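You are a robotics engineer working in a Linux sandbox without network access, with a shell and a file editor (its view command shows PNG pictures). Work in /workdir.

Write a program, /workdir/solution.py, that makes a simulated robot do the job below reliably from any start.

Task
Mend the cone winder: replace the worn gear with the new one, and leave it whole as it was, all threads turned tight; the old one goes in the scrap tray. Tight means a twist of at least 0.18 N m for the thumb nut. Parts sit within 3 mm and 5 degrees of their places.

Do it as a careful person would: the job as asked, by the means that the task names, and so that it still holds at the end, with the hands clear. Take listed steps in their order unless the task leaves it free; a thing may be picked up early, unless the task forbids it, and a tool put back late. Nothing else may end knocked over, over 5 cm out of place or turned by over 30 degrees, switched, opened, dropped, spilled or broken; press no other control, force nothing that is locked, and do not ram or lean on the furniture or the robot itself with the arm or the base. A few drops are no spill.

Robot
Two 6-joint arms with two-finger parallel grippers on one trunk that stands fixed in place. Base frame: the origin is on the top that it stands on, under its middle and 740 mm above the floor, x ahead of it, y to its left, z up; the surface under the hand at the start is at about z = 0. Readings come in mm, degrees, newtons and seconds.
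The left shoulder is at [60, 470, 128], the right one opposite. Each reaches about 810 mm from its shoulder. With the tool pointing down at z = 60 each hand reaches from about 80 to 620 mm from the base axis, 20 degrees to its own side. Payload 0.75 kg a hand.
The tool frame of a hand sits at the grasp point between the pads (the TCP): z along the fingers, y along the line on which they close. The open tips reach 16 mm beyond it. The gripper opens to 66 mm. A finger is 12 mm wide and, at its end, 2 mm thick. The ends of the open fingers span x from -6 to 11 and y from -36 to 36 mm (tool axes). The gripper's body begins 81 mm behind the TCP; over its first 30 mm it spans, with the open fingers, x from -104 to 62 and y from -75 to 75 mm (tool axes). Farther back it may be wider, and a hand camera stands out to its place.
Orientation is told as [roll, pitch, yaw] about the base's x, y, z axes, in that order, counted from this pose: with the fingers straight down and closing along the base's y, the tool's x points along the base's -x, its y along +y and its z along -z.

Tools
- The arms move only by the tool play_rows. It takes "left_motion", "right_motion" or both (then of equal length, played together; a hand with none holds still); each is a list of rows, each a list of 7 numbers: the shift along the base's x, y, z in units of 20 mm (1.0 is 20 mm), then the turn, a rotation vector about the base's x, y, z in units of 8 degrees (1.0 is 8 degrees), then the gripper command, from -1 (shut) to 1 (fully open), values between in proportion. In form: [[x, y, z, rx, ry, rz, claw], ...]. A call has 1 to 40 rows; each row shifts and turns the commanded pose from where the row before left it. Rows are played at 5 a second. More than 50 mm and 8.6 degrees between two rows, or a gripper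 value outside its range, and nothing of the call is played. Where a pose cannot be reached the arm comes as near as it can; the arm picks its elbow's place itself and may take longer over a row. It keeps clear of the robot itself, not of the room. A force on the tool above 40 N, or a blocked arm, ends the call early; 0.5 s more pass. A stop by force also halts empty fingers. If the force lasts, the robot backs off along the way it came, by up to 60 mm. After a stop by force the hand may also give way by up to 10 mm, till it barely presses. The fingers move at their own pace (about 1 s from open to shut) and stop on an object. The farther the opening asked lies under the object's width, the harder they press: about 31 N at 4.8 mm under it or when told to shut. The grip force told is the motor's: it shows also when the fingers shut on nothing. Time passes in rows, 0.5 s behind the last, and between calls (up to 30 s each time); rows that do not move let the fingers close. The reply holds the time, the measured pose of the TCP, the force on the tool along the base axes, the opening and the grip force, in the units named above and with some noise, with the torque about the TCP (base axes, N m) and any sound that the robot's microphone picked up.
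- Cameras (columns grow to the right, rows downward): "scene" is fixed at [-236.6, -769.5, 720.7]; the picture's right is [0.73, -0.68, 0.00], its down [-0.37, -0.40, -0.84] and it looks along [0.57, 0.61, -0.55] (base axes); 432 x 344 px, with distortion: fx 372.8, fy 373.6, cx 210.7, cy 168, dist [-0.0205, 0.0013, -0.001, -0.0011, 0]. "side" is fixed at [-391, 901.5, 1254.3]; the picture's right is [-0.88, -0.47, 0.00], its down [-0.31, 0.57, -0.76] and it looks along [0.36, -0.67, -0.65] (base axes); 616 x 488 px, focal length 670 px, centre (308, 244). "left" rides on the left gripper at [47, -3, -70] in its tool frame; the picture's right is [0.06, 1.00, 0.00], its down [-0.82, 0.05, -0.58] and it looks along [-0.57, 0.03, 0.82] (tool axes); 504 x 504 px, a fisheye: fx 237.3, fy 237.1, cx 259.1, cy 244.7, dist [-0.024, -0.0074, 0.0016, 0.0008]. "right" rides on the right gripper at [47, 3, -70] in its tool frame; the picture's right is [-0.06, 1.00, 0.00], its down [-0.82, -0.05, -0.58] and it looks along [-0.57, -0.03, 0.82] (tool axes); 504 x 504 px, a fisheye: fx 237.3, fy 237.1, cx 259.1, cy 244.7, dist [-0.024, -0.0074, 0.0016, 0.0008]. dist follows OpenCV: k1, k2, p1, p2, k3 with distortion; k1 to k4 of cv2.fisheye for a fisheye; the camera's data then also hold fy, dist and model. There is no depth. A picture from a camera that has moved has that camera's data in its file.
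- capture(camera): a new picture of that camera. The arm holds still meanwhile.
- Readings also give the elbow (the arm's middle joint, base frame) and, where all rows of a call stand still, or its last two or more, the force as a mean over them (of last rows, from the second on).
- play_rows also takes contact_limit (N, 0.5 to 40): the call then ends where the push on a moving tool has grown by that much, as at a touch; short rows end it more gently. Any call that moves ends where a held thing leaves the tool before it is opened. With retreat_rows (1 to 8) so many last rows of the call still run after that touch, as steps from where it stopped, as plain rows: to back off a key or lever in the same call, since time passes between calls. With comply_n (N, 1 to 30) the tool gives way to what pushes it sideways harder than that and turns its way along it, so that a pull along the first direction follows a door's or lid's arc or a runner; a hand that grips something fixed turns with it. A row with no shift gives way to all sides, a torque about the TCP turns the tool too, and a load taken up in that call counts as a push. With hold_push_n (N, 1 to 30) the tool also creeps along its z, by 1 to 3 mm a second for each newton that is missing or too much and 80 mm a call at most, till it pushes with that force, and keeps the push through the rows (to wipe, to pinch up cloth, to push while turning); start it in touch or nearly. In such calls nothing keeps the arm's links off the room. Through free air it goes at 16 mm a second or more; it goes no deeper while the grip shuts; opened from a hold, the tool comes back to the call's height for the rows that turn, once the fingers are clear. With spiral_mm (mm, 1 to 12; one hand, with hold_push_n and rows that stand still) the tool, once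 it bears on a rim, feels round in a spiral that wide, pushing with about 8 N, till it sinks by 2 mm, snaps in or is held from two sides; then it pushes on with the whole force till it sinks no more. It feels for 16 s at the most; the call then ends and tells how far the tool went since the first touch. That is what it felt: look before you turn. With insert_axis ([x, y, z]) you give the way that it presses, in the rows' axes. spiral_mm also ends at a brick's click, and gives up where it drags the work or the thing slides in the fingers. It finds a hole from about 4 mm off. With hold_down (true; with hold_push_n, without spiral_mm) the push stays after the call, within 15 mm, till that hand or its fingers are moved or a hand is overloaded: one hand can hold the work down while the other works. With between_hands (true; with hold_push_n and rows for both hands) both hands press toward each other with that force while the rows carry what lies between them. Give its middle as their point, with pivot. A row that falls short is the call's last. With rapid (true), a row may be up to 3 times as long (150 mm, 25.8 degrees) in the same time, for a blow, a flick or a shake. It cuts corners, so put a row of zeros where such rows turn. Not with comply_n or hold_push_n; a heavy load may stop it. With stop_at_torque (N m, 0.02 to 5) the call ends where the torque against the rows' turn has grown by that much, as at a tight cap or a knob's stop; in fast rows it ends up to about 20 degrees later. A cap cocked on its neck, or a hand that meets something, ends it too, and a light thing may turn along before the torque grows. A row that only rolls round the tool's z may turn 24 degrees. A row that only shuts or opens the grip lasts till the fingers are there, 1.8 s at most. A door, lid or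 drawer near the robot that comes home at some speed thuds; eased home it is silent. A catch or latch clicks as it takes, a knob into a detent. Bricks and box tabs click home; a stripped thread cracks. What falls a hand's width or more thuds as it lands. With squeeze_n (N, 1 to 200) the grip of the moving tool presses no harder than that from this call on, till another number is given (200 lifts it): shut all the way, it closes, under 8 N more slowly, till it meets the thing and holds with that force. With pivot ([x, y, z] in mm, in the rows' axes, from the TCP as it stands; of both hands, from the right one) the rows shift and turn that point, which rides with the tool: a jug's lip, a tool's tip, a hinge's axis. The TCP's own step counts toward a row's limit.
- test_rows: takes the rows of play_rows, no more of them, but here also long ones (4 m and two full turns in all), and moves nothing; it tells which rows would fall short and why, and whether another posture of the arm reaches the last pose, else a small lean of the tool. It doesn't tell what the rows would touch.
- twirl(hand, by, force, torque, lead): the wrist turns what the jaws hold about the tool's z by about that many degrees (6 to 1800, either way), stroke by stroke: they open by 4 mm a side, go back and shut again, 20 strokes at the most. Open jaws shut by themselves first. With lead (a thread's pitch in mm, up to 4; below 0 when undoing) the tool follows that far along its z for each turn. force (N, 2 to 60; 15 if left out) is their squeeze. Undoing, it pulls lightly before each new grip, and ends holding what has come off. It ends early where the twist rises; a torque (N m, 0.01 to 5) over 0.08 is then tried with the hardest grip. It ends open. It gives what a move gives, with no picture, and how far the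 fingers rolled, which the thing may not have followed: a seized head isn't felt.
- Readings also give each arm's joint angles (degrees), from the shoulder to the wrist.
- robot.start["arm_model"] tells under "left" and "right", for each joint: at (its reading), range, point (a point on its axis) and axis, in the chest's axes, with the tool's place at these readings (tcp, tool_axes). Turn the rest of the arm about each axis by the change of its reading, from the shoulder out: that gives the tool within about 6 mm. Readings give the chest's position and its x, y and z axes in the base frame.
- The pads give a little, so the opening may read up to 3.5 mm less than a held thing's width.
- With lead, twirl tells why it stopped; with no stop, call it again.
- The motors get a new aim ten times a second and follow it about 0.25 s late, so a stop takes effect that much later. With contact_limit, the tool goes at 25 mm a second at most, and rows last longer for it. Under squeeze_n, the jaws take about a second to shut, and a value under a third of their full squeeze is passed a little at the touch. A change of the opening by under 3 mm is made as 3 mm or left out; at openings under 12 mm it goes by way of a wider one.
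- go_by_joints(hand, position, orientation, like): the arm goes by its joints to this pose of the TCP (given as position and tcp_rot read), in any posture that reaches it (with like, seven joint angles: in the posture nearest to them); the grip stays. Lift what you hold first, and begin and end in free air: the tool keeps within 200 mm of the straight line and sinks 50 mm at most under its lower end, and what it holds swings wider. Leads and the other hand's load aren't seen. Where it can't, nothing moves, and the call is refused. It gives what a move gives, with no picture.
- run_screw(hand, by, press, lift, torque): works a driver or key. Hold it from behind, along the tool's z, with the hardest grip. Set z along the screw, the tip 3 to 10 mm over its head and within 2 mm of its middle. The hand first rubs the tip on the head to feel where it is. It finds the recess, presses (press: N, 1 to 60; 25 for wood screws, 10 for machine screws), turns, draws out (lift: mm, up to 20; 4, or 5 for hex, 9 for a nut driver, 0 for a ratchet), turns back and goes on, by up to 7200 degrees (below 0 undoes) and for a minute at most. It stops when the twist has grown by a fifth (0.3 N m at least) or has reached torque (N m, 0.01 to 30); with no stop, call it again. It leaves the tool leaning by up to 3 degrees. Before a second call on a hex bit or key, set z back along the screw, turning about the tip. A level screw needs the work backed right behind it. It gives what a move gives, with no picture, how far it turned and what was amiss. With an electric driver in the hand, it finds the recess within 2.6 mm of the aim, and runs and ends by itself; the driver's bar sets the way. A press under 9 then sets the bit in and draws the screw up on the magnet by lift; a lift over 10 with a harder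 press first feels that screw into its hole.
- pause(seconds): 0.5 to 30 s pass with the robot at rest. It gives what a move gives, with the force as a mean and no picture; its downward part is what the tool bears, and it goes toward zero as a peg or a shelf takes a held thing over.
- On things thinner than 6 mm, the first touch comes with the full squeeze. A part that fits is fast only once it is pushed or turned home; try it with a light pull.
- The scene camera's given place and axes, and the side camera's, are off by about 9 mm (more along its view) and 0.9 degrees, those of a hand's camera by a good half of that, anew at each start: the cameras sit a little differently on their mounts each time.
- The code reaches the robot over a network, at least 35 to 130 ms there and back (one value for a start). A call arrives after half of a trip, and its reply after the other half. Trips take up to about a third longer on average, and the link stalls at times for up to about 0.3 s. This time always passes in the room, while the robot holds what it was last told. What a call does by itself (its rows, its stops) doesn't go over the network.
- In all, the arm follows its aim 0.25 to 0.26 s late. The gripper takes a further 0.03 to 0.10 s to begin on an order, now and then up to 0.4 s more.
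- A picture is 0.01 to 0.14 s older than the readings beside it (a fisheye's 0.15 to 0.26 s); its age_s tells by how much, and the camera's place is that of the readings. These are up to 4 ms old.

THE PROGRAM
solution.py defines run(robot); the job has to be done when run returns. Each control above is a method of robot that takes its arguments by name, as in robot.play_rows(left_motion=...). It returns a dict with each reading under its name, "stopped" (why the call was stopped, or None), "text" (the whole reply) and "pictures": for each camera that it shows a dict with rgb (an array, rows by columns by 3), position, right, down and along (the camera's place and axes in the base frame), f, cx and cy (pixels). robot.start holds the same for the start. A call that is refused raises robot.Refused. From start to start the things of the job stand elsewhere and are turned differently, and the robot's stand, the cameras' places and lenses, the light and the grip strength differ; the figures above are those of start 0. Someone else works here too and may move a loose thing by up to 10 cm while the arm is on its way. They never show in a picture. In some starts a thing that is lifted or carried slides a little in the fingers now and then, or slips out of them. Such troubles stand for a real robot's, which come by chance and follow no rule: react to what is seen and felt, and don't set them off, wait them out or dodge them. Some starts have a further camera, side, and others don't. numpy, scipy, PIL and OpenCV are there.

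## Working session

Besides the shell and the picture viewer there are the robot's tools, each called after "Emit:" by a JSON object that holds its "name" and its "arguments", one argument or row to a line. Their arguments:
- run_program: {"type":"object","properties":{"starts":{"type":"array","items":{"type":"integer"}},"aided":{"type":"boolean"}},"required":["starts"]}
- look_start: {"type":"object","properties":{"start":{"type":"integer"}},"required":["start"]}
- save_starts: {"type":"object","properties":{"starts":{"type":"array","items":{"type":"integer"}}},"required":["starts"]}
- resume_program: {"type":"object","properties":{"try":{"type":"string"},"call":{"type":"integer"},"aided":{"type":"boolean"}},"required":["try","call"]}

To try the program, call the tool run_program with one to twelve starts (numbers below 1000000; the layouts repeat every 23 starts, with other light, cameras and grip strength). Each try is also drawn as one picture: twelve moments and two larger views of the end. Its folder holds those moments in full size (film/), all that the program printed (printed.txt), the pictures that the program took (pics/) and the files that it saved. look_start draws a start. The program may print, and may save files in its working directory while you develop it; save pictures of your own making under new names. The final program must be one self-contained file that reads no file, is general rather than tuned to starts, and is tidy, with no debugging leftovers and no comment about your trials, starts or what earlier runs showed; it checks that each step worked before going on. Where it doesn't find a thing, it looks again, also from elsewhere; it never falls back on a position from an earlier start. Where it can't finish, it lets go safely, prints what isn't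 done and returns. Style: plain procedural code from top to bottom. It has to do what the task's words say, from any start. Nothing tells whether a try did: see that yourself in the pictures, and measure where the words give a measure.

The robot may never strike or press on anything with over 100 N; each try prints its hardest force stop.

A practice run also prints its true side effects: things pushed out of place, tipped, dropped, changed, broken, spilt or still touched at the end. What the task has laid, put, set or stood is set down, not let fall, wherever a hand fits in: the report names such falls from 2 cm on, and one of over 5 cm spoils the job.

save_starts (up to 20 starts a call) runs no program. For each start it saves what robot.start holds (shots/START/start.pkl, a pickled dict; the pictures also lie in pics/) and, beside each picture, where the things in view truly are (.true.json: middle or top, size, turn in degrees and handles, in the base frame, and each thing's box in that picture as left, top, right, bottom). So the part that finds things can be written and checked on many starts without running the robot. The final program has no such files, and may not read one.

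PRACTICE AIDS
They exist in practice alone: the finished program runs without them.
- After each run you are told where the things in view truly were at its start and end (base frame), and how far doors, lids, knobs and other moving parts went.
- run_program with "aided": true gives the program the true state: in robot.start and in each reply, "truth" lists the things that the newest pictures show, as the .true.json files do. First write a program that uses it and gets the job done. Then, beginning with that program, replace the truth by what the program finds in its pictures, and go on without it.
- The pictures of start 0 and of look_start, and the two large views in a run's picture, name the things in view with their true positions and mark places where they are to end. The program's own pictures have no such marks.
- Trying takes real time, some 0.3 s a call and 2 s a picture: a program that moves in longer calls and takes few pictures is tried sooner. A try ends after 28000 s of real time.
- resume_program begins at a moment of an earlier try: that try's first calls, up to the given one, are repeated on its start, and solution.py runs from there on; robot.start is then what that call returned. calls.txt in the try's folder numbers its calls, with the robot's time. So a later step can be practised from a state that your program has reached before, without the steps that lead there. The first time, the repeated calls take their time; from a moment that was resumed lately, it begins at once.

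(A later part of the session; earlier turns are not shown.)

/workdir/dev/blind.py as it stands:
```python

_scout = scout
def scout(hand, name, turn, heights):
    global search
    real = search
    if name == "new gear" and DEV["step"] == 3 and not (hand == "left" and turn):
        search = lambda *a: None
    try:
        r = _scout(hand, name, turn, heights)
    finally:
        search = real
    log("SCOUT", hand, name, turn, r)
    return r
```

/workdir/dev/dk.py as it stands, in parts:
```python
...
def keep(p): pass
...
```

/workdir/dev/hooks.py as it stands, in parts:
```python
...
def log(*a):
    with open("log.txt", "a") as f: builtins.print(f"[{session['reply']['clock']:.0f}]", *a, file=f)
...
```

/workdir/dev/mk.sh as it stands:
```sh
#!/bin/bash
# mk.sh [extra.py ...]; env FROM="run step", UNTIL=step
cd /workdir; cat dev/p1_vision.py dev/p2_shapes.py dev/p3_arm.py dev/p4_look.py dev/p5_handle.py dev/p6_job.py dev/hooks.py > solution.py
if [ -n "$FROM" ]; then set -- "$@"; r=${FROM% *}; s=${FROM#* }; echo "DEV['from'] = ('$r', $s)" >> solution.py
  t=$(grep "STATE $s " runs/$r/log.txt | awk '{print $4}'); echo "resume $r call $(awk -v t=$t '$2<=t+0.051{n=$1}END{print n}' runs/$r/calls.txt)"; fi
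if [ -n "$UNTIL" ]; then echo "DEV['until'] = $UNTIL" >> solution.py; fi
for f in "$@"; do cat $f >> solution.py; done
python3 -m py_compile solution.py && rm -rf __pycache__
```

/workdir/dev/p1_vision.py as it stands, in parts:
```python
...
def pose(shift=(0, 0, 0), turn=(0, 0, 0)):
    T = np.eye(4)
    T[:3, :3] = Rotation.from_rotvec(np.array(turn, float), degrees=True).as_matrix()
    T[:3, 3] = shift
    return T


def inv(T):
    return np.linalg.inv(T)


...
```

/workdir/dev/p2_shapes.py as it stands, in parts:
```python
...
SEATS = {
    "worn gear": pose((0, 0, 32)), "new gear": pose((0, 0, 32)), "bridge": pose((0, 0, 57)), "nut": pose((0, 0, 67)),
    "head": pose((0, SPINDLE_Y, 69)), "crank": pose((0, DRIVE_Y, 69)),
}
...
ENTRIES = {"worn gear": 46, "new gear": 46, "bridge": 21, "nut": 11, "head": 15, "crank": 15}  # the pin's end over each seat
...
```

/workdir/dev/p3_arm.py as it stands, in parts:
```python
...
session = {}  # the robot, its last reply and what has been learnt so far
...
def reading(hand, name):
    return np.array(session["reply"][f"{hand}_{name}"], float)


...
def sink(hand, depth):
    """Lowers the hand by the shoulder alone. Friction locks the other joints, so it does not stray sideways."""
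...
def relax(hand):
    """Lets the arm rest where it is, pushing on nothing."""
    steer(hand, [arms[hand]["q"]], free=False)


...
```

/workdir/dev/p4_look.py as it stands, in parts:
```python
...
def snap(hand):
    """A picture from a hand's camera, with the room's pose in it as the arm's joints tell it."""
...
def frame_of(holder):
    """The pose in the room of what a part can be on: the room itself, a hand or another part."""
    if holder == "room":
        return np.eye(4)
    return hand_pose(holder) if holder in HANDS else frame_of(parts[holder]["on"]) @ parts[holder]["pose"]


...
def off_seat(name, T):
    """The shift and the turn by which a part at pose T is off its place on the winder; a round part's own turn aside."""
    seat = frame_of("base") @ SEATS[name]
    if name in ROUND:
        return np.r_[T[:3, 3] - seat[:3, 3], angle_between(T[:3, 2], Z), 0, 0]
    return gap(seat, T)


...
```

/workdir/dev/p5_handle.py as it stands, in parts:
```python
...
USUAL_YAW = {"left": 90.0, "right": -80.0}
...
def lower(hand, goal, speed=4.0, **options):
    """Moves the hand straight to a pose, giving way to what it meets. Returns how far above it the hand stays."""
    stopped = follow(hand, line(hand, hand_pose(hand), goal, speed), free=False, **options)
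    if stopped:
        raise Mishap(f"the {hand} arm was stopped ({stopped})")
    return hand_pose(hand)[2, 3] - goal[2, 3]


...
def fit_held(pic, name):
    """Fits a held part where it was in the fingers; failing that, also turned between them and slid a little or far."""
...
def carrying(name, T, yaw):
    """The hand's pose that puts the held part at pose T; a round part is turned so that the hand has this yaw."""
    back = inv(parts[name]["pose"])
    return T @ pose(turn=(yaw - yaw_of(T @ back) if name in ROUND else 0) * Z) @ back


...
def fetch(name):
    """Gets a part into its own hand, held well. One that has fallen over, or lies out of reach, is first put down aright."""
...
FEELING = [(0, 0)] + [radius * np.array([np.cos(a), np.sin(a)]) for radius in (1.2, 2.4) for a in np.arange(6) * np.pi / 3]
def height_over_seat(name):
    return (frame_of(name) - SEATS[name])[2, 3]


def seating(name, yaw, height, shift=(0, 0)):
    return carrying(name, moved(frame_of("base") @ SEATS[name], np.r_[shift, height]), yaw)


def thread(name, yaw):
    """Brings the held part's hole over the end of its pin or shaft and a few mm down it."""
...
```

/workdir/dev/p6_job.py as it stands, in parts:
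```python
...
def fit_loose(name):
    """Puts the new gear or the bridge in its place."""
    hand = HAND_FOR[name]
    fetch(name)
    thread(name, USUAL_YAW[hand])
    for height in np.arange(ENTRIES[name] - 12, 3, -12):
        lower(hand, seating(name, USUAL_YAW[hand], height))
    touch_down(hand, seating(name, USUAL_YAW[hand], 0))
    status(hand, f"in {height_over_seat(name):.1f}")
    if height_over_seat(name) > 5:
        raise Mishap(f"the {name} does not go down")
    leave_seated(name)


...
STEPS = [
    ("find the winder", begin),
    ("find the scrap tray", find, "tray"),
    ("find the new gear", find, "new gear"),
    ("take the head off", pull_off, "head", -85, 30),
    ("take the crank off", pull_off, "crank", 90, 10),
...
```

View /workdir/runs/062_start633/film.png

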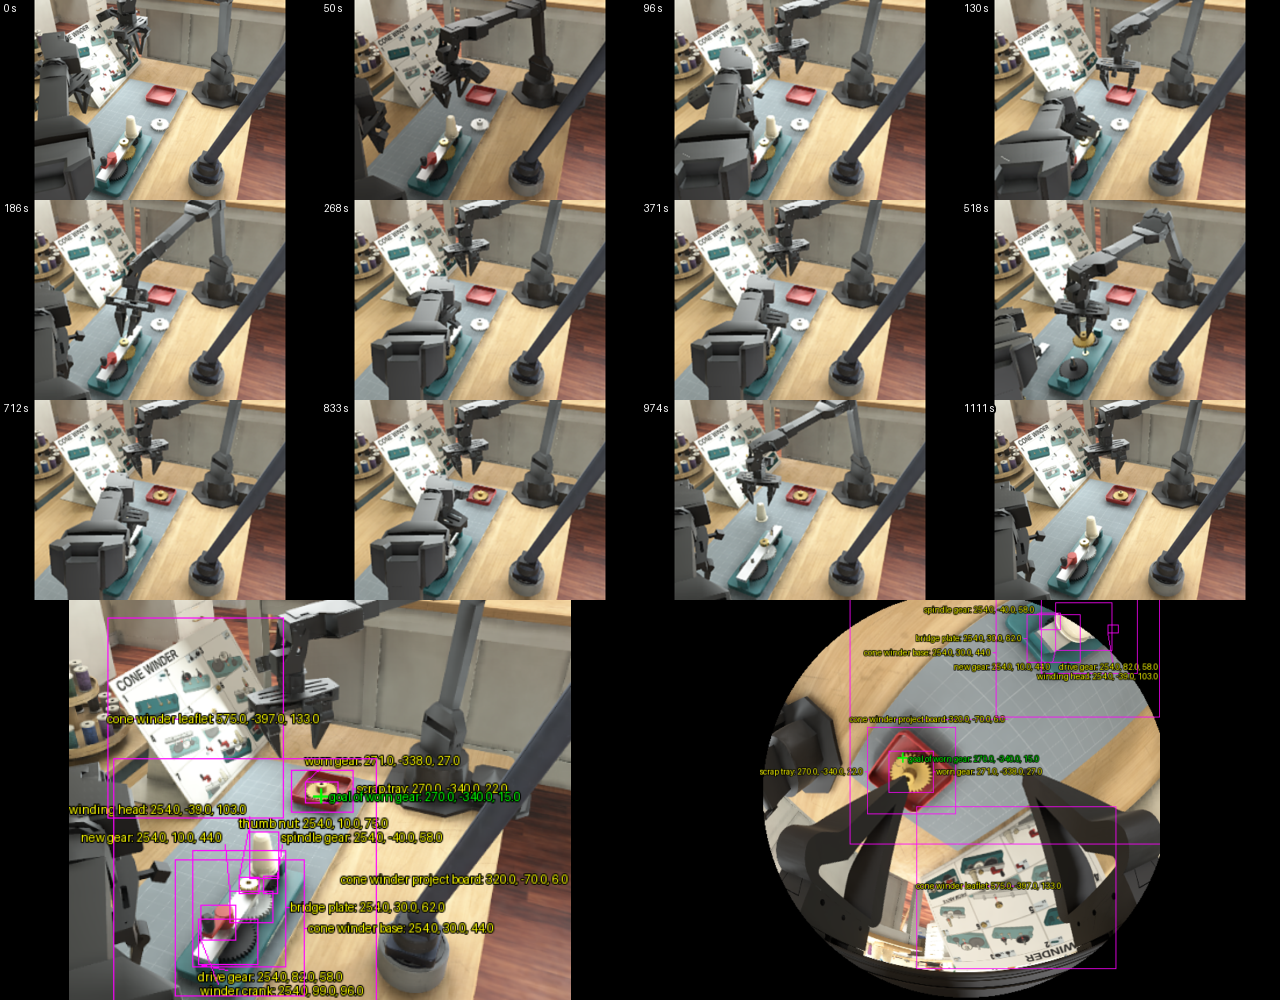

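```bash
cd /workdir && cat > dev/wig.py <<'EOF'

def wig(name):
    hand, yaw = "left", 90.0
    for n, bias in enumerate([(0,0),(0,0),(0,1.5),(0,-1.5),(1.5,0),(-1.5,0),(0,0),(1,1),(-1,-1),(1,-1),(-1,1),(0,0)]):
        fetch(name)
        thread(name, yaw)
        hs = []
        lower(hand, seating(name, yaw, 9, bias)); hs.append(round(height_over_seat(name), 1))
        lower(hand, seating(name, yaw, 4, bias)); hs.append(round(height_over_seat(name), 1))
        F = reading(hand, "force")
        for shift in FEELING[1:]:
            if height_over_seat(name) < 7: break
            lower(hand, seating(name, yaw, 4, shift)); hs.append(round(height_over_seat(name), 1))
        log("WIG", bias, hs, F, session["errors"][:3])
STEPS[9] = ("wig", wig, "bridge")
EOF
FROM="062_start633 9" UNTIL=10 dev/mk.sh dev/wig.py
```

```text
resume 062_start633 call 288
```

Emit:
{"name": "resume_program", "arguments": {
  "try": "062_start633",
  "call": 288
}}

```text
start 633: the program ran to its end; ended at 927 s after 244 calls; force stops 0; side effects: winder bridge is still touched; picture: runs/063_start633/film.png
truly, at the start (base frame, mm): drive gear middle [255.0, 82.0, 58.0], turned -90.0 degrees; spindle gear middle [255.0, -40.0, 58.0], turned -90.0 degrees; new gear middle [210.0, -172.0, 23.0], turned -22.0 degrees; bridge plate middle [255.0, 30.0, 62.0], turned -90.0 degrees; thumb nut middle [255.0, 10.0, 75.0], turned -90.0 degrees; winding head middle [255.0, -40.0, 104.0], turned -90.0 degrees; winder crank middle [255.0, 99.0, 96.0], turned -90.0 degrees; worn gear middle [255.0, 10.0, 44.0], turned -84.0 degrees; scrap tray top [270.0, -340.0, 15.0], turned -90.0 degrees; cone winder base middle [255.0, 30.0, 44.0], turned -90.0 degrees; cone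 winder project board middle [320.0, -70.0, 6.0], turned -90.0 degrees; scrap tray middle [270.0, -340.0, 22.0], turned -90.0 degrees; blue t-shirt middle [422.0, 421.0, 34.0], its own corners (two of the hem, then the upper outer ends) [[422.0, 352.0, 2.0], [422.0, 409.0, 1.0], [516.0, 450.0, 1.0], [340.0, 362.0, 5.0]], the middle of its top edge [427.0, 512.0, 2.0], 21% lying open; cone winder leaflet middle [575.0, -397.0, 133.0], turned -89.0 degrees; paper tape roll middle [650.0, 220.0, 8.0], turned -90.0 degrees; ribbon reel middle [640.0, 315.0, 11.0], turned -20.0 degrees
truly, at the end (base frame, mm): drive gear middle [255.0, 81.0, 58.0], turned -95.0 degrees; spindle gear middle [254.0, -41.0, 58.0], turned -95.0 degrees; new gear middle [254.0, 9.0, 44.0], turned -20.0 degrees; bridge plate middle [255.0, 29.0, 65.0], turned -90.0 degrees; thumb nut middle [341.0, 219.0, 19.0], turned -136.0 degrees; winding head middle [357.0, -157.0, 46.0], turned -90.0 degrees; winder crank middle [252.0, 219.0, 33.0], turned -2.0 degrees; worn gear middle [271.0, -339.0, 27.0], turned -87.0 degrees; scrap tray top [270.0, -341.0, 15.0], turned -90.0 degrees; cone winder base middle [254.0, 29.0, 44.0], turned -90.0 degrees; cone winder project board middle [320.0, -71.0, 6.0], turned -90.0 degrees; scrap tray middle [270.0, -341.0, 22.0], turned -90.0 degrees; cone winder leaflet middle [575.0, -397.0, 133.0], turned -89.0 degrees; blue t-shirt middle [422.0, 421.0, 34.0], its own corners (two of the hem, then the upper outer ends) [[422.0, 352.0, 2.0], [422.0, 409.0, 1.0], [516.0, 450.0, 1.0], [340.0, 362.0, 5.0]], the middle of its top edge [427.0, 512.0, 2.0], 21% lying open; paper tape roll middle [650.0, 220.0, 8.0], turned -90.0 degrees
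[927] The cone winder is mended, and the worn gear is in the scrap tray.
```

```bash
cd /workdir && grep -h "WIG\|Mishap\|sunk" runs/063*/log.txt | cut -c1-200; grep "grip bridge" runs/063*/log.txt | awk '{printf "%s ", $NF}'
```

```text
[609] sunk bridge [-0.34  0.35 15.54  0.54  0.31  0.32] [-0.3  0.7 -0.5]
[612] WIG (0, 0) [np.float64(9.5), np.float64(4.0)] [0.2 0.8 2.2] [-1.04  0.09 -0.34]
[639] sunk bridge [-0.78  0.45 14.42  0.62  0.49 -0.31] [-1.   2.8 -0.8]
[656] WIG (0, 0) [np.float64(10.3), np.float64(8.4), np.float64(8.3), np.float64(8.4), np.float64(8.5), np.float64(8.4), np.float64(8.4), np.float64(8.4), np.float64(8.3), np.float64(8.4), np.float64(
[688] sunk bridge [ 0.23 -0.41 15.81  0.29  0.08 -0.18] [0.  1.6 0. ]
[690] WIG (0, 1.5) [np.float64(7.5), np.float64(2.9)] [ 1.8 -6.4 -2.2] [-1.04  0.02 -0.32]
[708] sunk bridge [-0.11 -0.22 15.41  0.49  0.06 -0.19] [-0.3  0.8 -0.5]
[710] WIG (0, -1.5) [np.float64(7.6), np.float64(1.9)] [ 1.1 -1.5  2. ] [-1.04  0.01 -0.32]
[731] sunk bridge [-0.12  0.4  17.13  0.6   0.14  0.14] [ 0.4  0.9 -1.2]
[746] WIG (1.5, 0) [np.float64(10.0), np.float64(9.7), np.float64(9.6), np.float64(9.2), np.float64(8.9), np.float64(8.8), np.float64(8.8), np.float64(8.7), np.float64(8.7), np.float64(8.3), np.float6
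[762] sunk bridge [-0.48  0.36 17.21  0.61  0.22 -0.04] [ 0.5 -0.1 -0.5]
[765] WIG (-1.5, 0) [np.float64(10.9), np.float64(2.7)] [ 0.4 -0.9  0.5] [-1.03 -0.01 -0.34]
[785] sunk bridge [-0.52  0.36 15.34  0.79  0.27  0.17] [-0.5  1.1  0.2]
[801] WIG (0, 0) [np.float64(9.8), np.float64(9.0), np.float64(9.0), np.float64(8.7), np.float64(8.7), np.float64(8.8), np.float64(8.7), np.float64(8.8), np.float64(8.5), np.float64(8.7), np.float64(8
[820] sunk bridge [-0.35  0.6  14.59  0.8   0.32 -0.2 ] [-2.   5.  -2.3]
[823] WIG (1, 1) [np.float64(8.2), np.float64(6.4)] [-0.7 -2.9 -1.3] [-1.02 -0.05 -0.34]
[837] sunk bridge [ 0.16 -0.07 16.89  0.5   0.07 -0.02] [ 0.1 -0.2  0.2]
[843] WIG (-1, -1) [np.float64(11.2), np.float64(8.9), np.float64(8.7), np.float64(7.7), np.float64(4.6)] [ 0.   2.6 14. ] [-1.   -0.07 -0.34]
[866] sunk bridge [-0.72  0.28 15.87  0.83  0.42 -0.34] [-0.3 -0.1 -0.8]
[879] WIG (1, -1) [np.float64(9.9), np.float64(9.4), np.float64(8.6), np.float64(8.6), np.float64(8.6), np.float64(8.6), np.float64(8.6), np.float64(8.5), np.float64(8.4), np.float64(6.8)] [-2.6  3.4 
[896] sunk bridge [ 0.28 -0.95 18.09 -0.07 -0.1  -0.2 ] [ 1.1 -0.9 -0.5]
[899] WIG (-1, 1) [np.float64(10.0), np.float64(3.5)] [ 1.9 -2.7  1.3] [-0.99 -0.09 -0.34]
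[925] sunk bridge [ 0.43 -0.71 16.55 -0.16 -0.44  0.06] [-1.3  2.8 -1.3]
[927] WIG (0, 0) [np.float64(7.8), np.float64(3.3)] [-1.3  3.  -0.8] [-0.98 -0.1  -0.34]
0 0 0 2 2 2 1 1 1 2 2 2 1 1 1 4 4 4 4 4 4 6 6 6 7 7 7 9 9 9 12 12 12 12 12 11 
```

```bash
cd /workdir && cat > dev/wig.py <<'EOF'

def wig(name):
    hand, yaw = "left", 90.0
    def h(): return float(round(height_over_seat(name), 1))
    def seen():
        pic = snap(hand); keep(pic); c, s, T = fit_held(pic, name); return off_seat(name, T)
    jams = 0
    for n in range(16):
        fetch(name)
        thread(name, yaw)
        hs = []
        lower(hand, seating(name, yaw, 9)); hs.append(h())
        lower(hand, seating(name, yaw, 5)); hs.append(h())
        F = reading(hand, "force")
        if h() > 7.5:
            log("JAM", seen(), F, reading(hand, "moment"))
            kind = jams % 2; jams += 1
            if kind == 0:
                for turn in ((1.5,0,0),(-1.5,0,0),(0,3,0),(0,-3,0),(0,0,1.5),(0,0,-1.5)):
                    G = seating(name, yaw, 5); about = pose(frame_of(name)[:3, 3])
                    lower(hand, about @ pose(turn=turn) @ inv(about) @ G); hs.append(h())
                    log("  turn", turn, seen())
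                    if h() < 7: break
            else:
                for _ in range(4):
                    relax(hand); sink(hand, -3); hs.append(h())
                    lower(hand, seating(name, yaw, 5)); hs.append(h())
                    log("  again", seen())
                    if h() < 7.5: break
        log("WIG", hs, F)
STEPS[9] = ("wig", wig, "bridge")
EOF
FROM="062_start633 9" UNTIL=10 dev/mk.sh dev/wig.py
```

```text
resume 062_start633 call 288
```

Emit:
{"name": "resume_program", "arguments": {
  "try": "062_start633",
  "call": 288
}}

```text
start 633: the program ran to its end; ended at 980 s after 295 calls; force stops 0; side effects: winder bridge is still touched; picture: runs/064_start633/film.png
truly, at the start (base frame, mm): drive gear middle [255.0, 82.0, 58.0], turned -90.0 degrees; spindle gear middle [255.0, -40.0, 58.0], turned -90.0 degrees; new gear middle [210.0, -172.0, 23.0], turned -22.0 degrees; bridge plate middle [255.0, 30.0, 62.0], turned -90.0 degrees; thumb nut middle [255.0, 10.0, 75.0], turned -90.0 degrees; winding head middle [255.0, -40.0, 104.0], turned -90.0 degrees; winder crank middle [255.0, 99.0, 96.0], turned -90.0 degrees; worn gear middle [255.0, 10.0, 44.0], turned -84.0 degrees; scrap tray top [270.0, -340.0, 15.0], turned -90.0 degrees; cone winder base middle [255.0, 30.0, 44.0], turned -90.0 degrees; cone winder project board middle [320.0, -70.0, 6.0], turned -90.0 degrees; scrap tray middle [270.0, -340.0, 22.0], turned -90.0 degrees; blue t-shirt middle [422.0, 421.0, 34.0], its own corners (two of the hem, then the upper outer ends) [[422.0, 352.0, 2.0], [422.0, 409.0, 1.0], [516.0, 450.0, 1.0], [340.0, 362.0, 5.0]], the middle of its top edge [427.0, 512.0, 2.0], 21% lying open; cone winder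 leaflet middle [575.0, -397.0, 133.0], turned -89.0 degrees; paper tape roll middle [650.0, 220.0, 8.0], turned -90.0 degrees; ribbon reel middle [640.0, 315.0, 11.0], turned -20.0 degrees
truly, at the end (base frame, mm): drive gear middle [255.0, 81.0, 58.0], turned -93.0 degrees; spindle gear middle [254.0, -41.0, 58.0], turned -93.0 degrees; new gear middle [254.0, 9.0, 44.0], turned -20.0 degrees; bridge plate middle [255.0, 29.0, 67.0], turned -90.0 degrees; thumb nut middle [341.0, 219.0, 19.0], turned -136.0 degrees; winding head middle [357.0, -156.0, 46.0], turned -90.0 degrees; winder crank middle [252.0, 219.0, 33.0], turned -2.0 degrees; worn gear middle [271.0, -339.0, 27.0], turned -87.0 degrees; scrap tray top [270.0, -340.0, 15.0], turned -90.0 degrees; cone winder base middle [254.0, 30.0, 44.0], turned -90.0 degrees; cone winder project board middle [320.0, -70.0, 6.0], turned -90.0 degrees; scrap tray middle [270.0, -340.0, 22.0], turned -90.0 degrees; cone winder leaflet middle [575.0, -397.0, 133.0], turned -89.0 degrees; blue t-shirt middle [422.0, 421.0, 34.0], its own corners (two of the hem, then the upper outer ends) [[422.0, 352.0, 2.0], [422.0, 409.0, 1.0], [516.0, 450.0, 1.0], [340.0, 362.0, 5.0]], the middle of its top edge [427.0, 512.0, 2.0], 21% lying open; paper tape roll middle [650.0, 220.0, 8.0], turned -90.0 degrees
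[980] The cone winder is mended, and the worn gear is in the scrap tray.
```

```bash
cd /workdir && grep -h "WIG\|Mishap\|sunk\|JAM\|  turn\|  again" runs/064*/log.txt | cut -c1-200; grep "grip bridge" runs/064*/log.txt | awk '{printf "%s ", $NF}'
```

```text
[619] sunk bridge [-0.23  0.4  17.1   0.32  0.19  0.03] [ 0.2  0.1 -1.1]
[621] WIG [7.3, 5.3] [ 2.1 -3.   0.7]
[644] sunk bridge [-0.67  0.08 15.72  0.38  0.55 -0.06] [-0.5  2.8 -1.9]
[647] JAM [ 0.71 -1.03 10.2  -3.3  -0.15  0.05] [ 0.   3.5 12.6] [-0.03  0.17  0.03]
[649]   turn (1.5, 0, 0) [ 0.79 -0.89 10.07 -1.93 -0.25  0.03]
[651]   turn (-1.5, 0, 0) [ 0.8  -0.64 10.26 -4.24 -0.16  0.12]
[652]   turn (0, 3, 0) [-0.19 -0.45  6.87 -2.47  3.01  0.08]
[652] WIG [11.8, 8.9, 8.6, 8.9, 5.4] [ 0.   3.5 12.6]
[676] sunk bridge [-0.14 -0.   15.9   0.32  0.11 -0.32] [-2.   3.8 -3. ]
[678] WIG [7.3, 3.4] [ 0.9 -0.1 -0.1]
[696] sunk bridge [-0.86  0.02 14.59  0.64  0.55 -0.4 ] [-1.8  3.4 -2.6]
[698] WIG [7.3, 4.8] [ 2.5 -5.2 -1.3]
[712] sunk bridge [-0.27  1.02 12.41  0.96  0.46 -0.18] [-2.2  3.1 -2.4]
[714] WIG [5.9, 3.1] [ 1.  -4.2 -1.9]
[736] sunk bridge [-0.67  0.27 16.11  0.62  0.12 -0.11] [-0.4  3.6 -2.3]
[739] JAM [ 0.02 -0.88 10.14 -1.82 -0.23 -0.17] [-1.5  3.  10.8] [ 0.02  0.11 -0.04]
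[743]   again [ 0.06 -0.86 10.34 -3.32 -0.17 -0.2 ]
[747]   again [ 0.02 -0.77 10.34 -3.65 -0.22 -0.25]
[751]   again [-0.38 -0.03  7.2  -2.94 -0.24 -0.24]
[751] WIG [11.8, 9.5, 11.3, 8.7, 10.2, 8.6, 9.5, 5.7] [-1.5  3.  10.8]
[772] sunk bridge [ 0.64  0.54 16.95  0.79 -0.31  0.09] [-0.6  0.2 -0.4]
[774] JAM [ 0.72 -0.91 10.35 -3.9  -0.3   0.03] [ 0.2  0.7 14. ] [-0.03  0.08  0.01]
[776]   turn (1.5, 0, 0) [ 0.77 -0.92 10.12 -2.55 -0.07 -0.04]
[778]   turn (-1.5, 0, 0) [ 0.61 -0.82 10.2  -4.23 -0.29  0.06]
[779]   turn (0, 3, 0) [-0.1   0.22  5.97 -2.16  3.    0.15]
[779] WIG [10.5, 8.7, 8.5, 8.8, 5.6] [ 0.2  0.7 14. ]
[801] sunk bridge [-0.02  0.45 16.01  0.46  0.25 -0.  ] [-0.4  3.1 -2.3]
[804] WIG [10.8, 4.0] [ 0.8 -1.4  0. ]
[822] sunk bridge [-0.4   0.02 17.44  0.21  0.27 -0.19] [-1.4  1.6 -1.4]
[824] WIG [8.4, 4.7] [ 1.8 -5.4 -1.9]
[840] sunk bridge [-0.33  0.49 16.11  0.7   0.13  0.05] [-0.6  0.7 -1.5]
[843] WIG [7.5, 2.1] [ 1.9 -3.8 -0.9]
[864] sunk bridge [-0.38 -0.39 17.84  0.21  0.25  0.04] [ 1.   0.4 -0.7]
[867] JAM [ 0.85 -0.31 10.3  -2.91 -0.27  0.05] [-0.4  2.6  7.1] [-0.22  0.06 -0.05]
[871]   again [ 0.57 -0.31  6.75 -2.67 -0.22  0.02]
[871] WIG [9.4, 9.0, 10.9, 5.5] [-0.4  2.6  7.1]
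[886] sunk bridge [ 0.5  -0.89 20.49 -0.2  -0.11  0.27] [-2.1  5.   3.1]
[888] sunk bridge [ 0.24 -0.41 16.03  0.3   0.09  0.31] [-1.9  3.7 -2.2]
[890] WIG [5.8, 4.2] [ 2.1 -3.4 -1.8]
[908] sunk bridge [-0.32  0.2  15.43  0.16  0.58 -0.1 ] [ 2.2 -2.6  0. ]
[911] WIG [7.9, 4.1] [-0.7 -1.4  0.7]
[928] sunk bridge [-0.1  -0.2  14.53  0.52  0.33 -0.16] [-0.5  2.6 -2.2]
[930] WIG [6.5, 1.9] [-2.1  3.9 -2.6]
[950] sunk bridge [ 0.7  -0.7  17.72 -0.06 -0.06 -0.1 ] [ 0.8 -1.  -0.1]
[953] JAM [ 0.52 -1.03 10.64 -3.67 -0.26 -0.05] [-0.1  1.1 15.3] [-0.05  0.08 -0.03]
[954]   turn (1.5, 0, 0) [ 0.63 -1.04 10.39 -2.13 -0.45 -0.1 ]
[956]   turn (-1.5, 0, 0) [ 0.86 -0.84 10.34 -4.16 -0.15  0.02]
[958]   turn (0, 3, 0) [ 0.28 -0.4   5.92 -1.92  2.73  0.02]
[958] WIG [10.1, 9.1, 8.7, 9.0, 4.8] [-0.1  1.1 15.3]
[978] sunk bridge [-0.17 -0.16 15.29  0.62  0.34 -0.19] [ 0.2 -0.4 -1. ]
[980] WIG [7.3, 5.4] [ 1.  -4.7 -1.7]
0 0 0 0 0 0 2 2 2 2 2 2 1 1 1 1 1 1 4 4 4 6 7 7 7 7 7 6 6 6 6 6 6 9 9 9 9 9 9 9 9 9 8 8 8 10 11 10 
```

```bash
cd /workdir && python3 - <<'EOF'
p='/workdir/dev/p6_job.py'; s=open(p).read()
s=s.replace('''    """Puts the new gear or the bridge in its place."""
''','''    """Puts the new gear or the bridge in its place. Where it catches, as at the end of the pin's thread, it is rocked."""
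''')
s=s.replace('''    for height in np.arange(ENTRIES[name] - 12, 3, -12):
        lower(hand, seating(name, USUAL_YAW[hand], height))
''','''    for height in reversed(range(5, ENTRIES[name] - 8, 12)):
        for rock in (0, 3, -3, 3, -3):
            goal = carrying(name, frame_of("base") @ SEATS[name] @ pose(height * Z, rock * Y), USUAL_YAW[hand])
            if lower(hand, goal) < 2.6:
                break
            log("caught", name, height, rock, round(height_over_seat(name), 1), reading(hand, "force"))
''')
open(p,'w').write(s)
EOF
cat > dev/wig.py <<'EOF'

def wig(name):
    global leave_seated
    real, leave_seated = leave_seated, lambda n: None
    for n in range(24):
        if n == 23: leave_seated = real
        try: fit_loose(name)
        except Mishap as e: log("Mishap", e)
STEPS[9] = ("wig", wig, "bridge")
EOF
FROM="062_start633 9" UNTIL=10 dev/mk.sh dev/wig.py
```

```text
resume 062_start633 call 288
```

Emit:
{"name": "resume_program", "arguments": {
  "try": "062_start633",
  "call": 288
}}

```text
start 633: the program ran to its end; ended at 1153 s after 398 calls; force stops 0; side effects: none; picture: runs/065_start633/film.png
truly, at the start (base frame, mm): drive gear middle [255.0, 82.0, 58.0], turned -90.0 degrees; spindle gear middle [255.0, -40.0, 58.0], turned -90.0 degrees; new gear middle [210.0, -172.0, 23.0], turned -22.0 degrees; bridge plate middle [255.0, 30.0, 62.0], turned -90.0 degrees; thumb nut middle [255.0, 10.0, 75.0], turned -90.0 degrees; winding head middle [255.0, -40.0, 104.0], turned -90.0 degrees; winder crank middle [255.0, 99.0, 96.0], turned -90.0 degrees; worn gear middle [255.0, 10.0, 44.0], turned -84.0 degrees; scrap tray top [270.0, -340.0, 15.0], turned -90.0 degrees; cone winder base middle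 [255.0, 30.0, 44.0], turned -90.0 degrees; cone winder project board middle [320.0, -70.0, 6.0], turned -90.0 degrees; scrap tray middle [270.0, -340.0, 22.0], turned -90.0 degrees; blue t-shirt middle [422.0, 421.0, 34.0], its own corners (two of the hem, then the upper outer ends) [[422.0, 352.0, 2.0], [422.0, 409.0, 1.0], [516.0, 450.0, 1.0], [340.0, 362.0, 5.0]], the middle of its top edge [427.0, 512.0, 2.0], 21% lying open; cone winder leaflet middle [575.0, -397.0, 133.0], turned -89.0 degrees; paper tape roll middle [650.0, 220.0, 8.0], turned -90.0 degrees; ribbon reel middle [640.0, 315.0, 11.0], turned -20.0 degrees
truly, at the end (base frame, mm): drive gear middle [255.0, 82.0, 58.0], turned -95.0 degrees; spindle gear middle [254.0, -40.0, 58.0], turned -93.0 degrees; new gear middle [254.0, 9.0, 44.0], turned -20.0 degrees; bridge plate middle [254.0, 30.0, 62.0], turned -90.0 degrees; thumb nut middle [341.0, 219.0, 19.0], turned -136.0 degrees; winding head middle [357.0, -157.0, 46.0], turned -90.0 degrees; winder crank middle [252.0, 219.0, 33.0], turned -2.0 degrees; worn gear middle [271.0, -339.0, 27.0], turned -87.0 degrees; scrap tray top [270.0, -341.0, 15.0], turned -90.0 degrees; cone winder base middle [254.0, 30.0, 44.0], turned -90.0 degrees; cone winder project board middle [320.0, -70.0, 6.0], turned -90.0 degrees; scrap tray middle [270.0, -341.0, 22.0], turned -90.0 degrees; cone winder leaflet middle [575.0, -397.0, 133.0], turned -89.0 degrees; blue t-shirt middle [422.0, 421.0, 34.0], its own corners (two of the hem, then the upper outer ends) [[422.0, 352.0, 2.0], [422.0, 409.0, 1.0], [516.0, 450.0, 1.0], [340.0, 362.0, 5.0]], the middle of its top edge [427.0, 512.0, 2.0], 21% lying open; paper tape roll middle [650.0, 220.0, 8.0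], turned -90.0 degrees
[1152] The cone winder is mended, and the worn gear is in the scrap tray.
```

```bash
cd /workdir && grep -h "Mishap\|caught\|\] in \|seated" runs/065*/log.txt | cut -c1-130; grep "grip bridge" runs/065*/log.txt | awk '{printf "%s ", $NF}'
```

```text
[610] in 0.2 left [-0.84 25.11 76.35] [-0.33 -0.08 89.7 ] F [-0.4, 1.8, 3.9] M [0.1, 0.12, -0.03] w 29.2 31.1 None []
[631] in 0.4 left [-0.84 24.87 76.56] [-0.41  0.16 89.91] F [-0.3, 1.3, 9.1] M [0.08, 0.05, -0.02] w 29.2 30.1 None []
[649] in 0.4 left [-0.83 25.28 76.52] [-0.64  0.23 89.81] F [-0.4, 4.0, 5.2] M [0.08, 0.09, 0.02] w 29.2 31.7 None []
[679] in -0.0 left [-0.85 25.78 76.11] [-0.88  0.3  89.71] F [-0.4, 0.1, 7.3] M [0.21, 0.15, -0.06] w 29.2 30.9 None []
[698] caught bridge 5 0 8.2 [-0.7  2.5 15.2]
[699] caught bridge 5 3 8.4 [-2.6  7.2  1.1]
[700] caught bridge 5 -3 8.4 [ 2.5 -3.5  1.2]
[702] in -0.3 left [-0.68 24.91 75.66] [-1.36  0.61 89.63] F [2.4, -5.6, 0.8] M [0.06, 0.07, 0.04] w 29.6 31.2 None []
[726] in 0.2 left [-0.57 25.22 75.83] [-1.2   0.6  89.62] F [-0.1, 0.5, 5.3] M [0.23, 0.16, 0.01] w 29.2 31.1 None []
[750] in 0.1 left [-0.9  25.12 75.79] [-1.04  0.44 89.62] F [2.0, -0.8, 13.2] M [0.19, 0.27, 0.06] w 29.6 31.8 None []
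[771] in 0.0 left [-1.23 25.72 75.58] [-0.96  0.52 89.62] F [-1.3, 4.3, 10.7] M [0.04, 0.2, 0.01] w 29.2 30.7 None []
[795] in 0.1 left [-0.86 25.73 75.6 ] [-1.19  0.44 89.51] F [0.6, 1.0, 5.3] M [0.02, 0.14, -0.11] w 29.2 30.7 None []
[821] caught bridge 5 0 8.8 [ 1.2  1.8 13.5]
[822] caught bridge 5 3 8.7 [-2.1  5.2  1. ]
[823] caught bridge 5 -3 8.6 [ 2.5 -4.4  0.5]
[826] in 0.7 left [-0.99 25.03 75.99] [-1.52  0.9  89.42] F [2.3, -5.3, -1.4] M [0.07, 0.06, -0.01] w 29.6 31.2 None []
[845] in 0.1 left [-0.88 25.14 75.26] [-1.28  0.82 89.72] F [0.9, 0.1, 13.5] M [0.18, 0.27, 0.02] w 29.6 30.7 None []
[865] in -0.1 left [-0.98 25.27 74.89] [-1.67  0.89 89.43] F [1.5, -0.2, 13.3] M [0.18, 0.29, -0.06] w 29.6 31.3 None []
[898] in 0.2 left [-0.93 24.74 75.15] [-1.83  1.06 89.72] F [0.1, 0.0, 7.5] M [0.12, 0.18, -0.04] w 29.6 31.0 None []
[918] in 0.1 left [-0.54 25.24 75.05] [-2.14  1.06 89.73] F [1.5, 1.0, 14.3] M [0.23, 0.3, -0.05] w 29.6 30.4 None []
[938] in -0.1 left [-0.51 25.33 74.69] [-2.23  1.29 89.83] F [0.1, -1.5, 7.7] M [-0.03, 0.2, -0.02] w 29.6 31.0 None []
[959] in 0.0 left [-0.6  26.02 74.93] [-2.16  1.21 89.73] F [0.0, 2.1, 13.9] M [0.27, 0.3, -0.09] w 29.6 31.5 None []
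[983] in 0.2 left [-0.98 24.93 74.98] [-2.54  1.13 89.73] F [1.0, -0.2, 12.1] M [0.2, 0.24, -0.04] w 29.2 31.1 None []
[1002] in 0.1 left [-1.15 25.83 74.8 ] [-2.47  1.51 89.84] F [-0.5, -0.2, 7.2] M [0.29, 0.14, -0.02] w 29.6 30.9 None []
[1020] in 0.2 left [-1.08 25.23 74.84] [-2.78  1.67 89.44] F [-1.1, 0.7, 13.8] M [0.16, 0.33, -0.11] w 29.6 31.1 None []
[1051] caught bridge 5 0 8.3 [-1.1  4.2 16.2]
[1052] caught bridge 5 3 8.5 [-3.2  6.6  2.9]
[1053] caught bridge 5 -3 8.4 [ 1.4 -2.6  1.3]
[1055] in -0.1 left [-1.08 25.91 74.43] [-3.11  1.82 89.34] F [2.4, -5.6, 0.6] M [0.28, 0.1, 0.02] w 29.6 30.7 None []
[1079] in 0.1 left [-1.43 24.73 74.05] [-3.26  2.13 89.65] F [-1.5, 1.2, 14.7] M [0.22, 0.27, -0.05] w 29.6 31.1 None []
[1105] in -0.0 left [-0.72 25.23 73.97] [-3.19  2.2  89.75] F [-1.2, 1.0, 13.3] M [0.27, 0.3, -0.02] w 29.6 31.7 None []
[1129] in 0.0 left [-1.1  25.15 73.78] [-3.34  2.51 89.55] F [-0.2, 0.6, 11.4] M [0.28, 0.24, -0.03] w 29.6 31.4 None []
[1149] in 0.3 left [-1.26 25.56 74.01] [-3.49  2.67 89.65] F [0.2, 0.4, 7.2] M [0.27, 0.19, -0.02] w 29.2 30.8 None []
[1152] seated bridge 143 0.85 [-0.16 -0.01  0.08  0.02 -0.08  0.25]
0 0 0 0 0 0 0 0 0 1 1 1 1 1 1 1 1 1 1 1 1 1 1 1 1 1 1 1 1 1 1 1 1 1 1 1 2 2 2 2 2 2 2 2 2 2 2 2 2 2 2 2 2 2 3 3 3 3 3 3 3 3 3 4 4 4 4 4 4 4 4 4 
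```

```bash
cd /workdir && mkdir -p dev/old/ctx13 && cp dev/p[1-6]*.py dev/old/ctx13/ && UNTIL=3 dev/mk.sh dev/blind.py
```

```text
(no output)
```

Emit:
{"name": "run_program", "arguments": {
  "starts": [633,630]
}}

```text
start 633: the program ran to its end; ended at 322 s after 122 calls; force stops 0; side effects: none; picture: runs/066_start633/film.png
truly, at the start (base frame, mm): drive gear middle [255.0, 82.0, 58.0], turned -90.0 degrees; spindle gear middle [255.0, -40.0, 58.0], turned -90.0 degrees; new gear middle [210.0, -172.0, 23.0], turned -22.0 degrees; bridge plate middle [255.0, 30.0, 62.0], turned -90.0 degrees; thumb nut middle [255.0, 10.0, 75.0], turned -90.0 degrees; winding head middle [255.0, -40.0, 104.0], turned -90.0 degrees; winder crank middle [255.0, 99.0, 96.0], turned -90.0 degrees; worn gear middle [255.0, 10.0, 44.0], turned -84.0 degrees; scrap tray top [270.0, -340.0, 15.0], turned -90.0 degrees; cone winder base middle [255.0, 30.0, 44.0], turned -90.0 degrees; cone winder project board middle [320.0, -70.0, 6.0], turned -90.0 degrees; scrap tray middle [270.0, -340.0, 22.0], turned -90.0 degrees; blue t-shirt middle [422.0, 421.0, 34.0], its own corners (two of the hem, then the upper outer ends) [[422.0, 352.0, 2.0], [422.0, 409.0, 1.0], [516.0, 450.0, 1.0], [340.0, 362.0, 5.0]], the middle of its top edge [427.0, 512.0, 2.0], 21% lying open; cone winder leaflet middle [575.0, -397.0, 133.0], turned -89.0 degrees; paper tape roll middle [650.0, 220.0, 8.0], turned -90.0 degrees; ribbon reel middle [640.0, 315.0, 11.0], turned -20.0 degrees
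truly, at the end (base frame, mm): drive gear middle [255.0, 82.0, 58.0], turned -90.0 degrees; spindle gear middle [255.0, -40.0, 58.0], turned -90.0 degrees; new gear middle [210.0, -172.0, 23.0], turned -22.0 degrees; bridge plate middle [255.0, 30.0, 62.0], turned -90.0 degrees; thumb nut middle [255.0, 10.0, 75.0], turned -90.0 degrees; winding head middle [255.0, -40.0, 104.0], turned -90.0 degrees; winder crank middle [255.0, 99.0, 96.0], turned -90.0 degrees; worn gear middle [255.0, 10.0, 44.0], turned -84.0 degrees; scrap tray top [270.0, -340.0, 15.0], turned -90.0 degrees; scrap tray middle [270.0, -340.0, 22.0], turned -90.0 degrees; cone winder project board middle [320.0, -70.0, 6.0], turned -90.0 degrees; cone winder base middle [255.0, 30.0, 44.0], turned -90.0 degrees; blue t-shirt middle [422.0, 421.0, 34.0], its own corners (two of the hem, then the upper outer ends) [[422.0, 352.0, 2.0], [422.0, 409.0, 1.0], [516.0, 450.0, 1.0], [340.0, 362.0, 5.0]], the middle of its top edge [427.0, 512.0, 2.0], 21% lying open; cone winder leaflet middle [575.0, -397.0, 133.0], turned -89.0 degrees; ribbon reel middle [640.0, 315.0, 11.0], turned -20.0 degrees; paper tape roll middle [650.0, 220.0, 8.0], turned -90.0 degrees
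[322] Stopped, as the new gear was not found. Not done: find the new gear; take the head off; take the crank off; take the nut off; take the bridge off; put

start 630: the program ran to its end; ended at 290 s after 97 calls; force stops 0; side effects: none; picture: runs/066_start630/film.png
truly, at the start (base frame, mm): drive gear middle [205.0, 132.0, 58.0], turned -90.0 degrees; spindle gear middle [205.0, 10.0, 58.0], turned -90.0 degrees; new gear middle [138.0, -124.0, 23.0], turned 19.0 degrees; bridge plate middle [205.0, 80.0, 62.0], turned -90.0 degrees; thumb nut middle [205.0, 60.0, 75.0], turned -90.0 degrees; winding head middle [205.0, 10.0, 104.0], turned -90.0 degrees; winder crank middle [205.0, 149.0, 96.0], turned -90.0 degrees; worn gear middle [205.0, 60.0, 44.0], turned -84.0 degrees; scrap tray top [220.0, -290.0, 15.0], turned -90.0 degrees; cone winder project board middle [270.0, -20.0, 6.0], turned -90.0 degrees; cone winder base middle [205.0, 80.0, 44.0], turned -90.0 degrees; scrap tray middle [220.0, -290.0, 22.0], turned -90.0 degrees; cone winder leaflet middle [531.0, -393.0, 133.0], turned -89.0 degrees; paper tape roll middle [600.0, 270.0, 8.0], turned -90.0 degrees; blue t-shirt middle [372.0, 471.0, 34.0], its own corners (two of the hem, then the upper outer ends) [[372.0, 402.0, 2.0], [372.0, 459.0, 1.0], [466.0, 500.0, 1.0], [290.0, 412.0, 5.0]], the middle of its top edge [377.0, 562.0, 2.0], 21% lying open; ribbon reel middle [590.0, 365.0, 11.0], turned -20.0 degrees
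truly, at the end (base frame, mm): drive gear middle [205.0, 132.0, 58.0], turned -90.0 degrees; spindle gear middle [205.0, 10.0, 58.0], turned -90.0 degrees; new gear middle [138.0, -124.0, 23.0], turned 19.0 degrees; bridge plate middle [205.0, 80.0, 62.0], turned -90.0 degrees; thumb nut middle [205.0, 60.0, 75.0], turned -90.0 degrees; winding head middle [205.0, 10.0, 104.0], turned -90.0 degrees; winder crank middle [205.0, 149.0, 96.0], turned -90.0 degrees; worn gear middle [205.0, 60.0, 44.0], turned -84.0 degrees; scrap tray top [220.0, -290.0, 15.0], turned -90.0 degrees; cone winder base middle [205.0, 80.0, 44.0], turned -90.0 degrees; scrap tray middle [220.0, -290.0, 22.0], turned -90.0 degrees; cone winder project board middle [270.0, -20.0, 6.0], turned -90.0 degrees; cone winder leaflet middle [531.0, -393.0, 133.0], turned -89.0 degrees
[128] Looking from elsewhere, as the right hand has no clear way
[289] The cone winder is mended, and the worn gear is in the scrap tray.
```

```bash
cd /workdir && for r in runs/066*; do echo $r; sed -n '/STEP 2/,$p' $r/log.txt | grep "travel\|SCOUT\|Mishap\|Looking\|Stopped" | cut -c1-110; done
```

```text
runs/066_start630
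[99] travel left [ -1.  41. 175.] [ 20. 230. 195.] 45 at 195
[105] travel right [  22. -230.  195.] [ -14. -244.  130.] -80 at 195
[109] travel right [ -14. -245.  130.] [  20. -385.  130.] -80 at 130
[113] SCOUT right tray 0 True
[115] travel right [  22. -384.  130.] [ -14. -244.  130.] -80 at 130
[117] travel right [ -14. -246.  129.] [  26. -364.  130.] -80 at 130
[120] travel right [  27. -365.  131.] [ 136. -184.  130.] -80 at 131
[124] travel right [ 137. -185.  129.] [-104. -124.  130.] -80 at 130
[128] Looking from elsewhere, as the right hand has no clear way
[128] travel right [-104. -124.  131.] [-104. -364.  130.] -80 at 131
[133] SCOUT right new gear 0 False
[133] travel right [-103. -363.  129.] [  15. -210.  190.] 0 at 190
[140] travel right [  15. -211.  189.] [  55. -330.  190.] 0 at 190
[143] travel right [  55. -329.  191.] [ 165. -150.  190.] 0 at 191
[147] travel right [ 162. -151.  183.] [-75. -90. 190.] 0 at 190
[151] travel right [-75. -89. 188.] [100. -35. 130.] -90 at 158
[159] travel right [100. -36. 129.] [ -75. -330.  190.] 0 at 160
[166] SCOUT right new gear 80 False
[166] travel right [ -75. -330.  190.] [  20. -230.  195.] -40 at 195
[171] travel left [ 20. 231. 194.] [-20. 245. 130.] 90 at 194
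[175] travel left [-21. 245. 130.] [-15. 330. 130.] 180 at 160
[192] travel left [-16. 330. 132.] [130. 185. 130.] 90 at 162
[208] travel left [128. 186. 130.] [-135.  115.  130.] 135 at 150
[225] travel left [-135.  115.  130.] [100.  35. 130.] 90 at 150
[242] travel left [ 99.  35. 127.] [-110.  365.  130.] 90 at 160
[249] SCOUT left new gear 0 False
[249] travel left [-110.  364.  133.] [ 14. 216. 190.] 10 at 190
[255] travel left [ 16. 216. 189.] [ 22. 148. 190.] 10 at 190
[261] travel left [ 24. 147. 190.] [ 36.  40. 190.] 10 at 190
[267] travel left [ 35.  38. 189.] [ 60.   3. 190.] 10 at 190
[272] travel left [ 62.   3. 189.] [ 45. -24. 190.] 5 at 190
[278] travel left [ 45. -25. 188.] [ 36. -52. 190.] 10 at 190
[282] travel left [ 36. -52. 189.] [-60. -49. 190.] 55 at 190
[289] SCOUT left new gear 80 True
runs/066_start633
[100] travel left [  1.  41. 176.] [ 20. 230. 195.] 45 at 195
[106] travel right [  18. -230.  196.] [ -14. -244.  130.] -80 at 196
[110] travel right [ -15. -244.  132.] [  26. -364.  130.] -80 at 132
[113] SCOUT right tray 0 True
[116] travel right [  25. -363.  130.] [ -14. -244.  130.] -80 at 130
[118] travel right [ -14. -243.  130.] [  26. -364.  130.] -80 at 130
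[121] travel right [  25. -364.  131.] [ 136. -184.  130.] -80 at 131
[125] travel right [ 136. -184.  130.] [-104. -124.  130.] -80 at 130
[129] travel right [-104. -123.  130.] [106. -34. 130.] -80 at 170
[134] travel right [106. -34. 130.] [-104. -364.  130.] -80 at 130
[140] SCOUT right new gear 0 False
[140] travel right [-104. -364.  131.] [  15. -210.  190.] 0 at 190
[145] travel right [  14. -210.  190.] [  55. -330.  190.] 0 at 190
[148] travel right [  54. -330.  188.] [ 165. -150.  190.] 0 at 190
[152] travel right [ 165. -151.  188.] [-75. -90. 190.] 0 at 190
[156] travel right [-74. -89. 189.] [100. -35. 160.] -90 at 189
[163] travel right [100. -35. 160.] [ -75. -330.  190.] 0 at 190
[170] SCOUT right new gear 80 False
[170] travel right [ -76. -330.  191.] [  20. -230.  195.] -40 at 195
[174] travel left [ 18. 230. 195.] [-20. 245. 130.] 90 at 195
[178] travel left [-21. 244. 128.] [-15. 330. 130.] 180 at 160
[195] travel left [-12. 330. 133.] [130. 185. 130.] 90 at 153
[210] travel left [131. 183. 129.] [-110.  125.  130.] 90 at 140
[214] travel left [-110.  123.  130.] [100.  35. 130.] 90 at 150
[218] travel left [103.  34. 130.] [-110.  365.  130.] 90 at 160
[225] SCOUT left new gear 0 False
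[225] travel left [-109.  363.  130.] [ 14. 216. 190.] 10 at 190
[231] travel left [ 13. 215. 189.] [ 15. 156. 190.] 10 at 190
[237] travel left [ 15. 156. 191.] [ 33.  39. 190.] 10 at 191
[242] travel left [ 35.  39. 190.] [ 12.  13. 190.] 10 at 190
[247] travel left [ 13.  11. 189.] [ 54. 336. 190.] 10 at 190
[253] travel left [ 55. 334. 189.] [125. 365. 190.] 10 at 190
[256] travel left [124. 364. 189.] [186. 341. 190.] 10 at 190
[260] travel left [186. 340. 190.] [264. 409. 190.] 10 at 190
[264] travel left [264. 408. 190.] [208. 274. 190.] 10 at 190
[270] travel left [209. 273. 189.] [174. 311. 190.] -40 at 190
[275] travel left [173. 312. 189.] [145. 302. 190.] -90 at 190
[281] travel left [146. 303. 188.] [164. 156. 190.] 10 at 190
[290] travel left [164. 156. 191.] [-76.  96. 190.] 10 at 191
[294] travel left [-75.  97. 189.] [ 94.  34. 190.] 100 at 190
[301] travel left [ 95.  37. 191.] [-76. 336. 190.] 10 at 191
[310] SCOUT left new gear 80 False
[315] travel left [-75. 337. 190.] [ 20. 230. 195.] 45 at 195
[322] Stopped, as the new gear was not found. Not done: find the new gear; take the head off; take the crank o
```

```bash
cd /workdir && dev/mk.sh
```

```text
(no output)
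```

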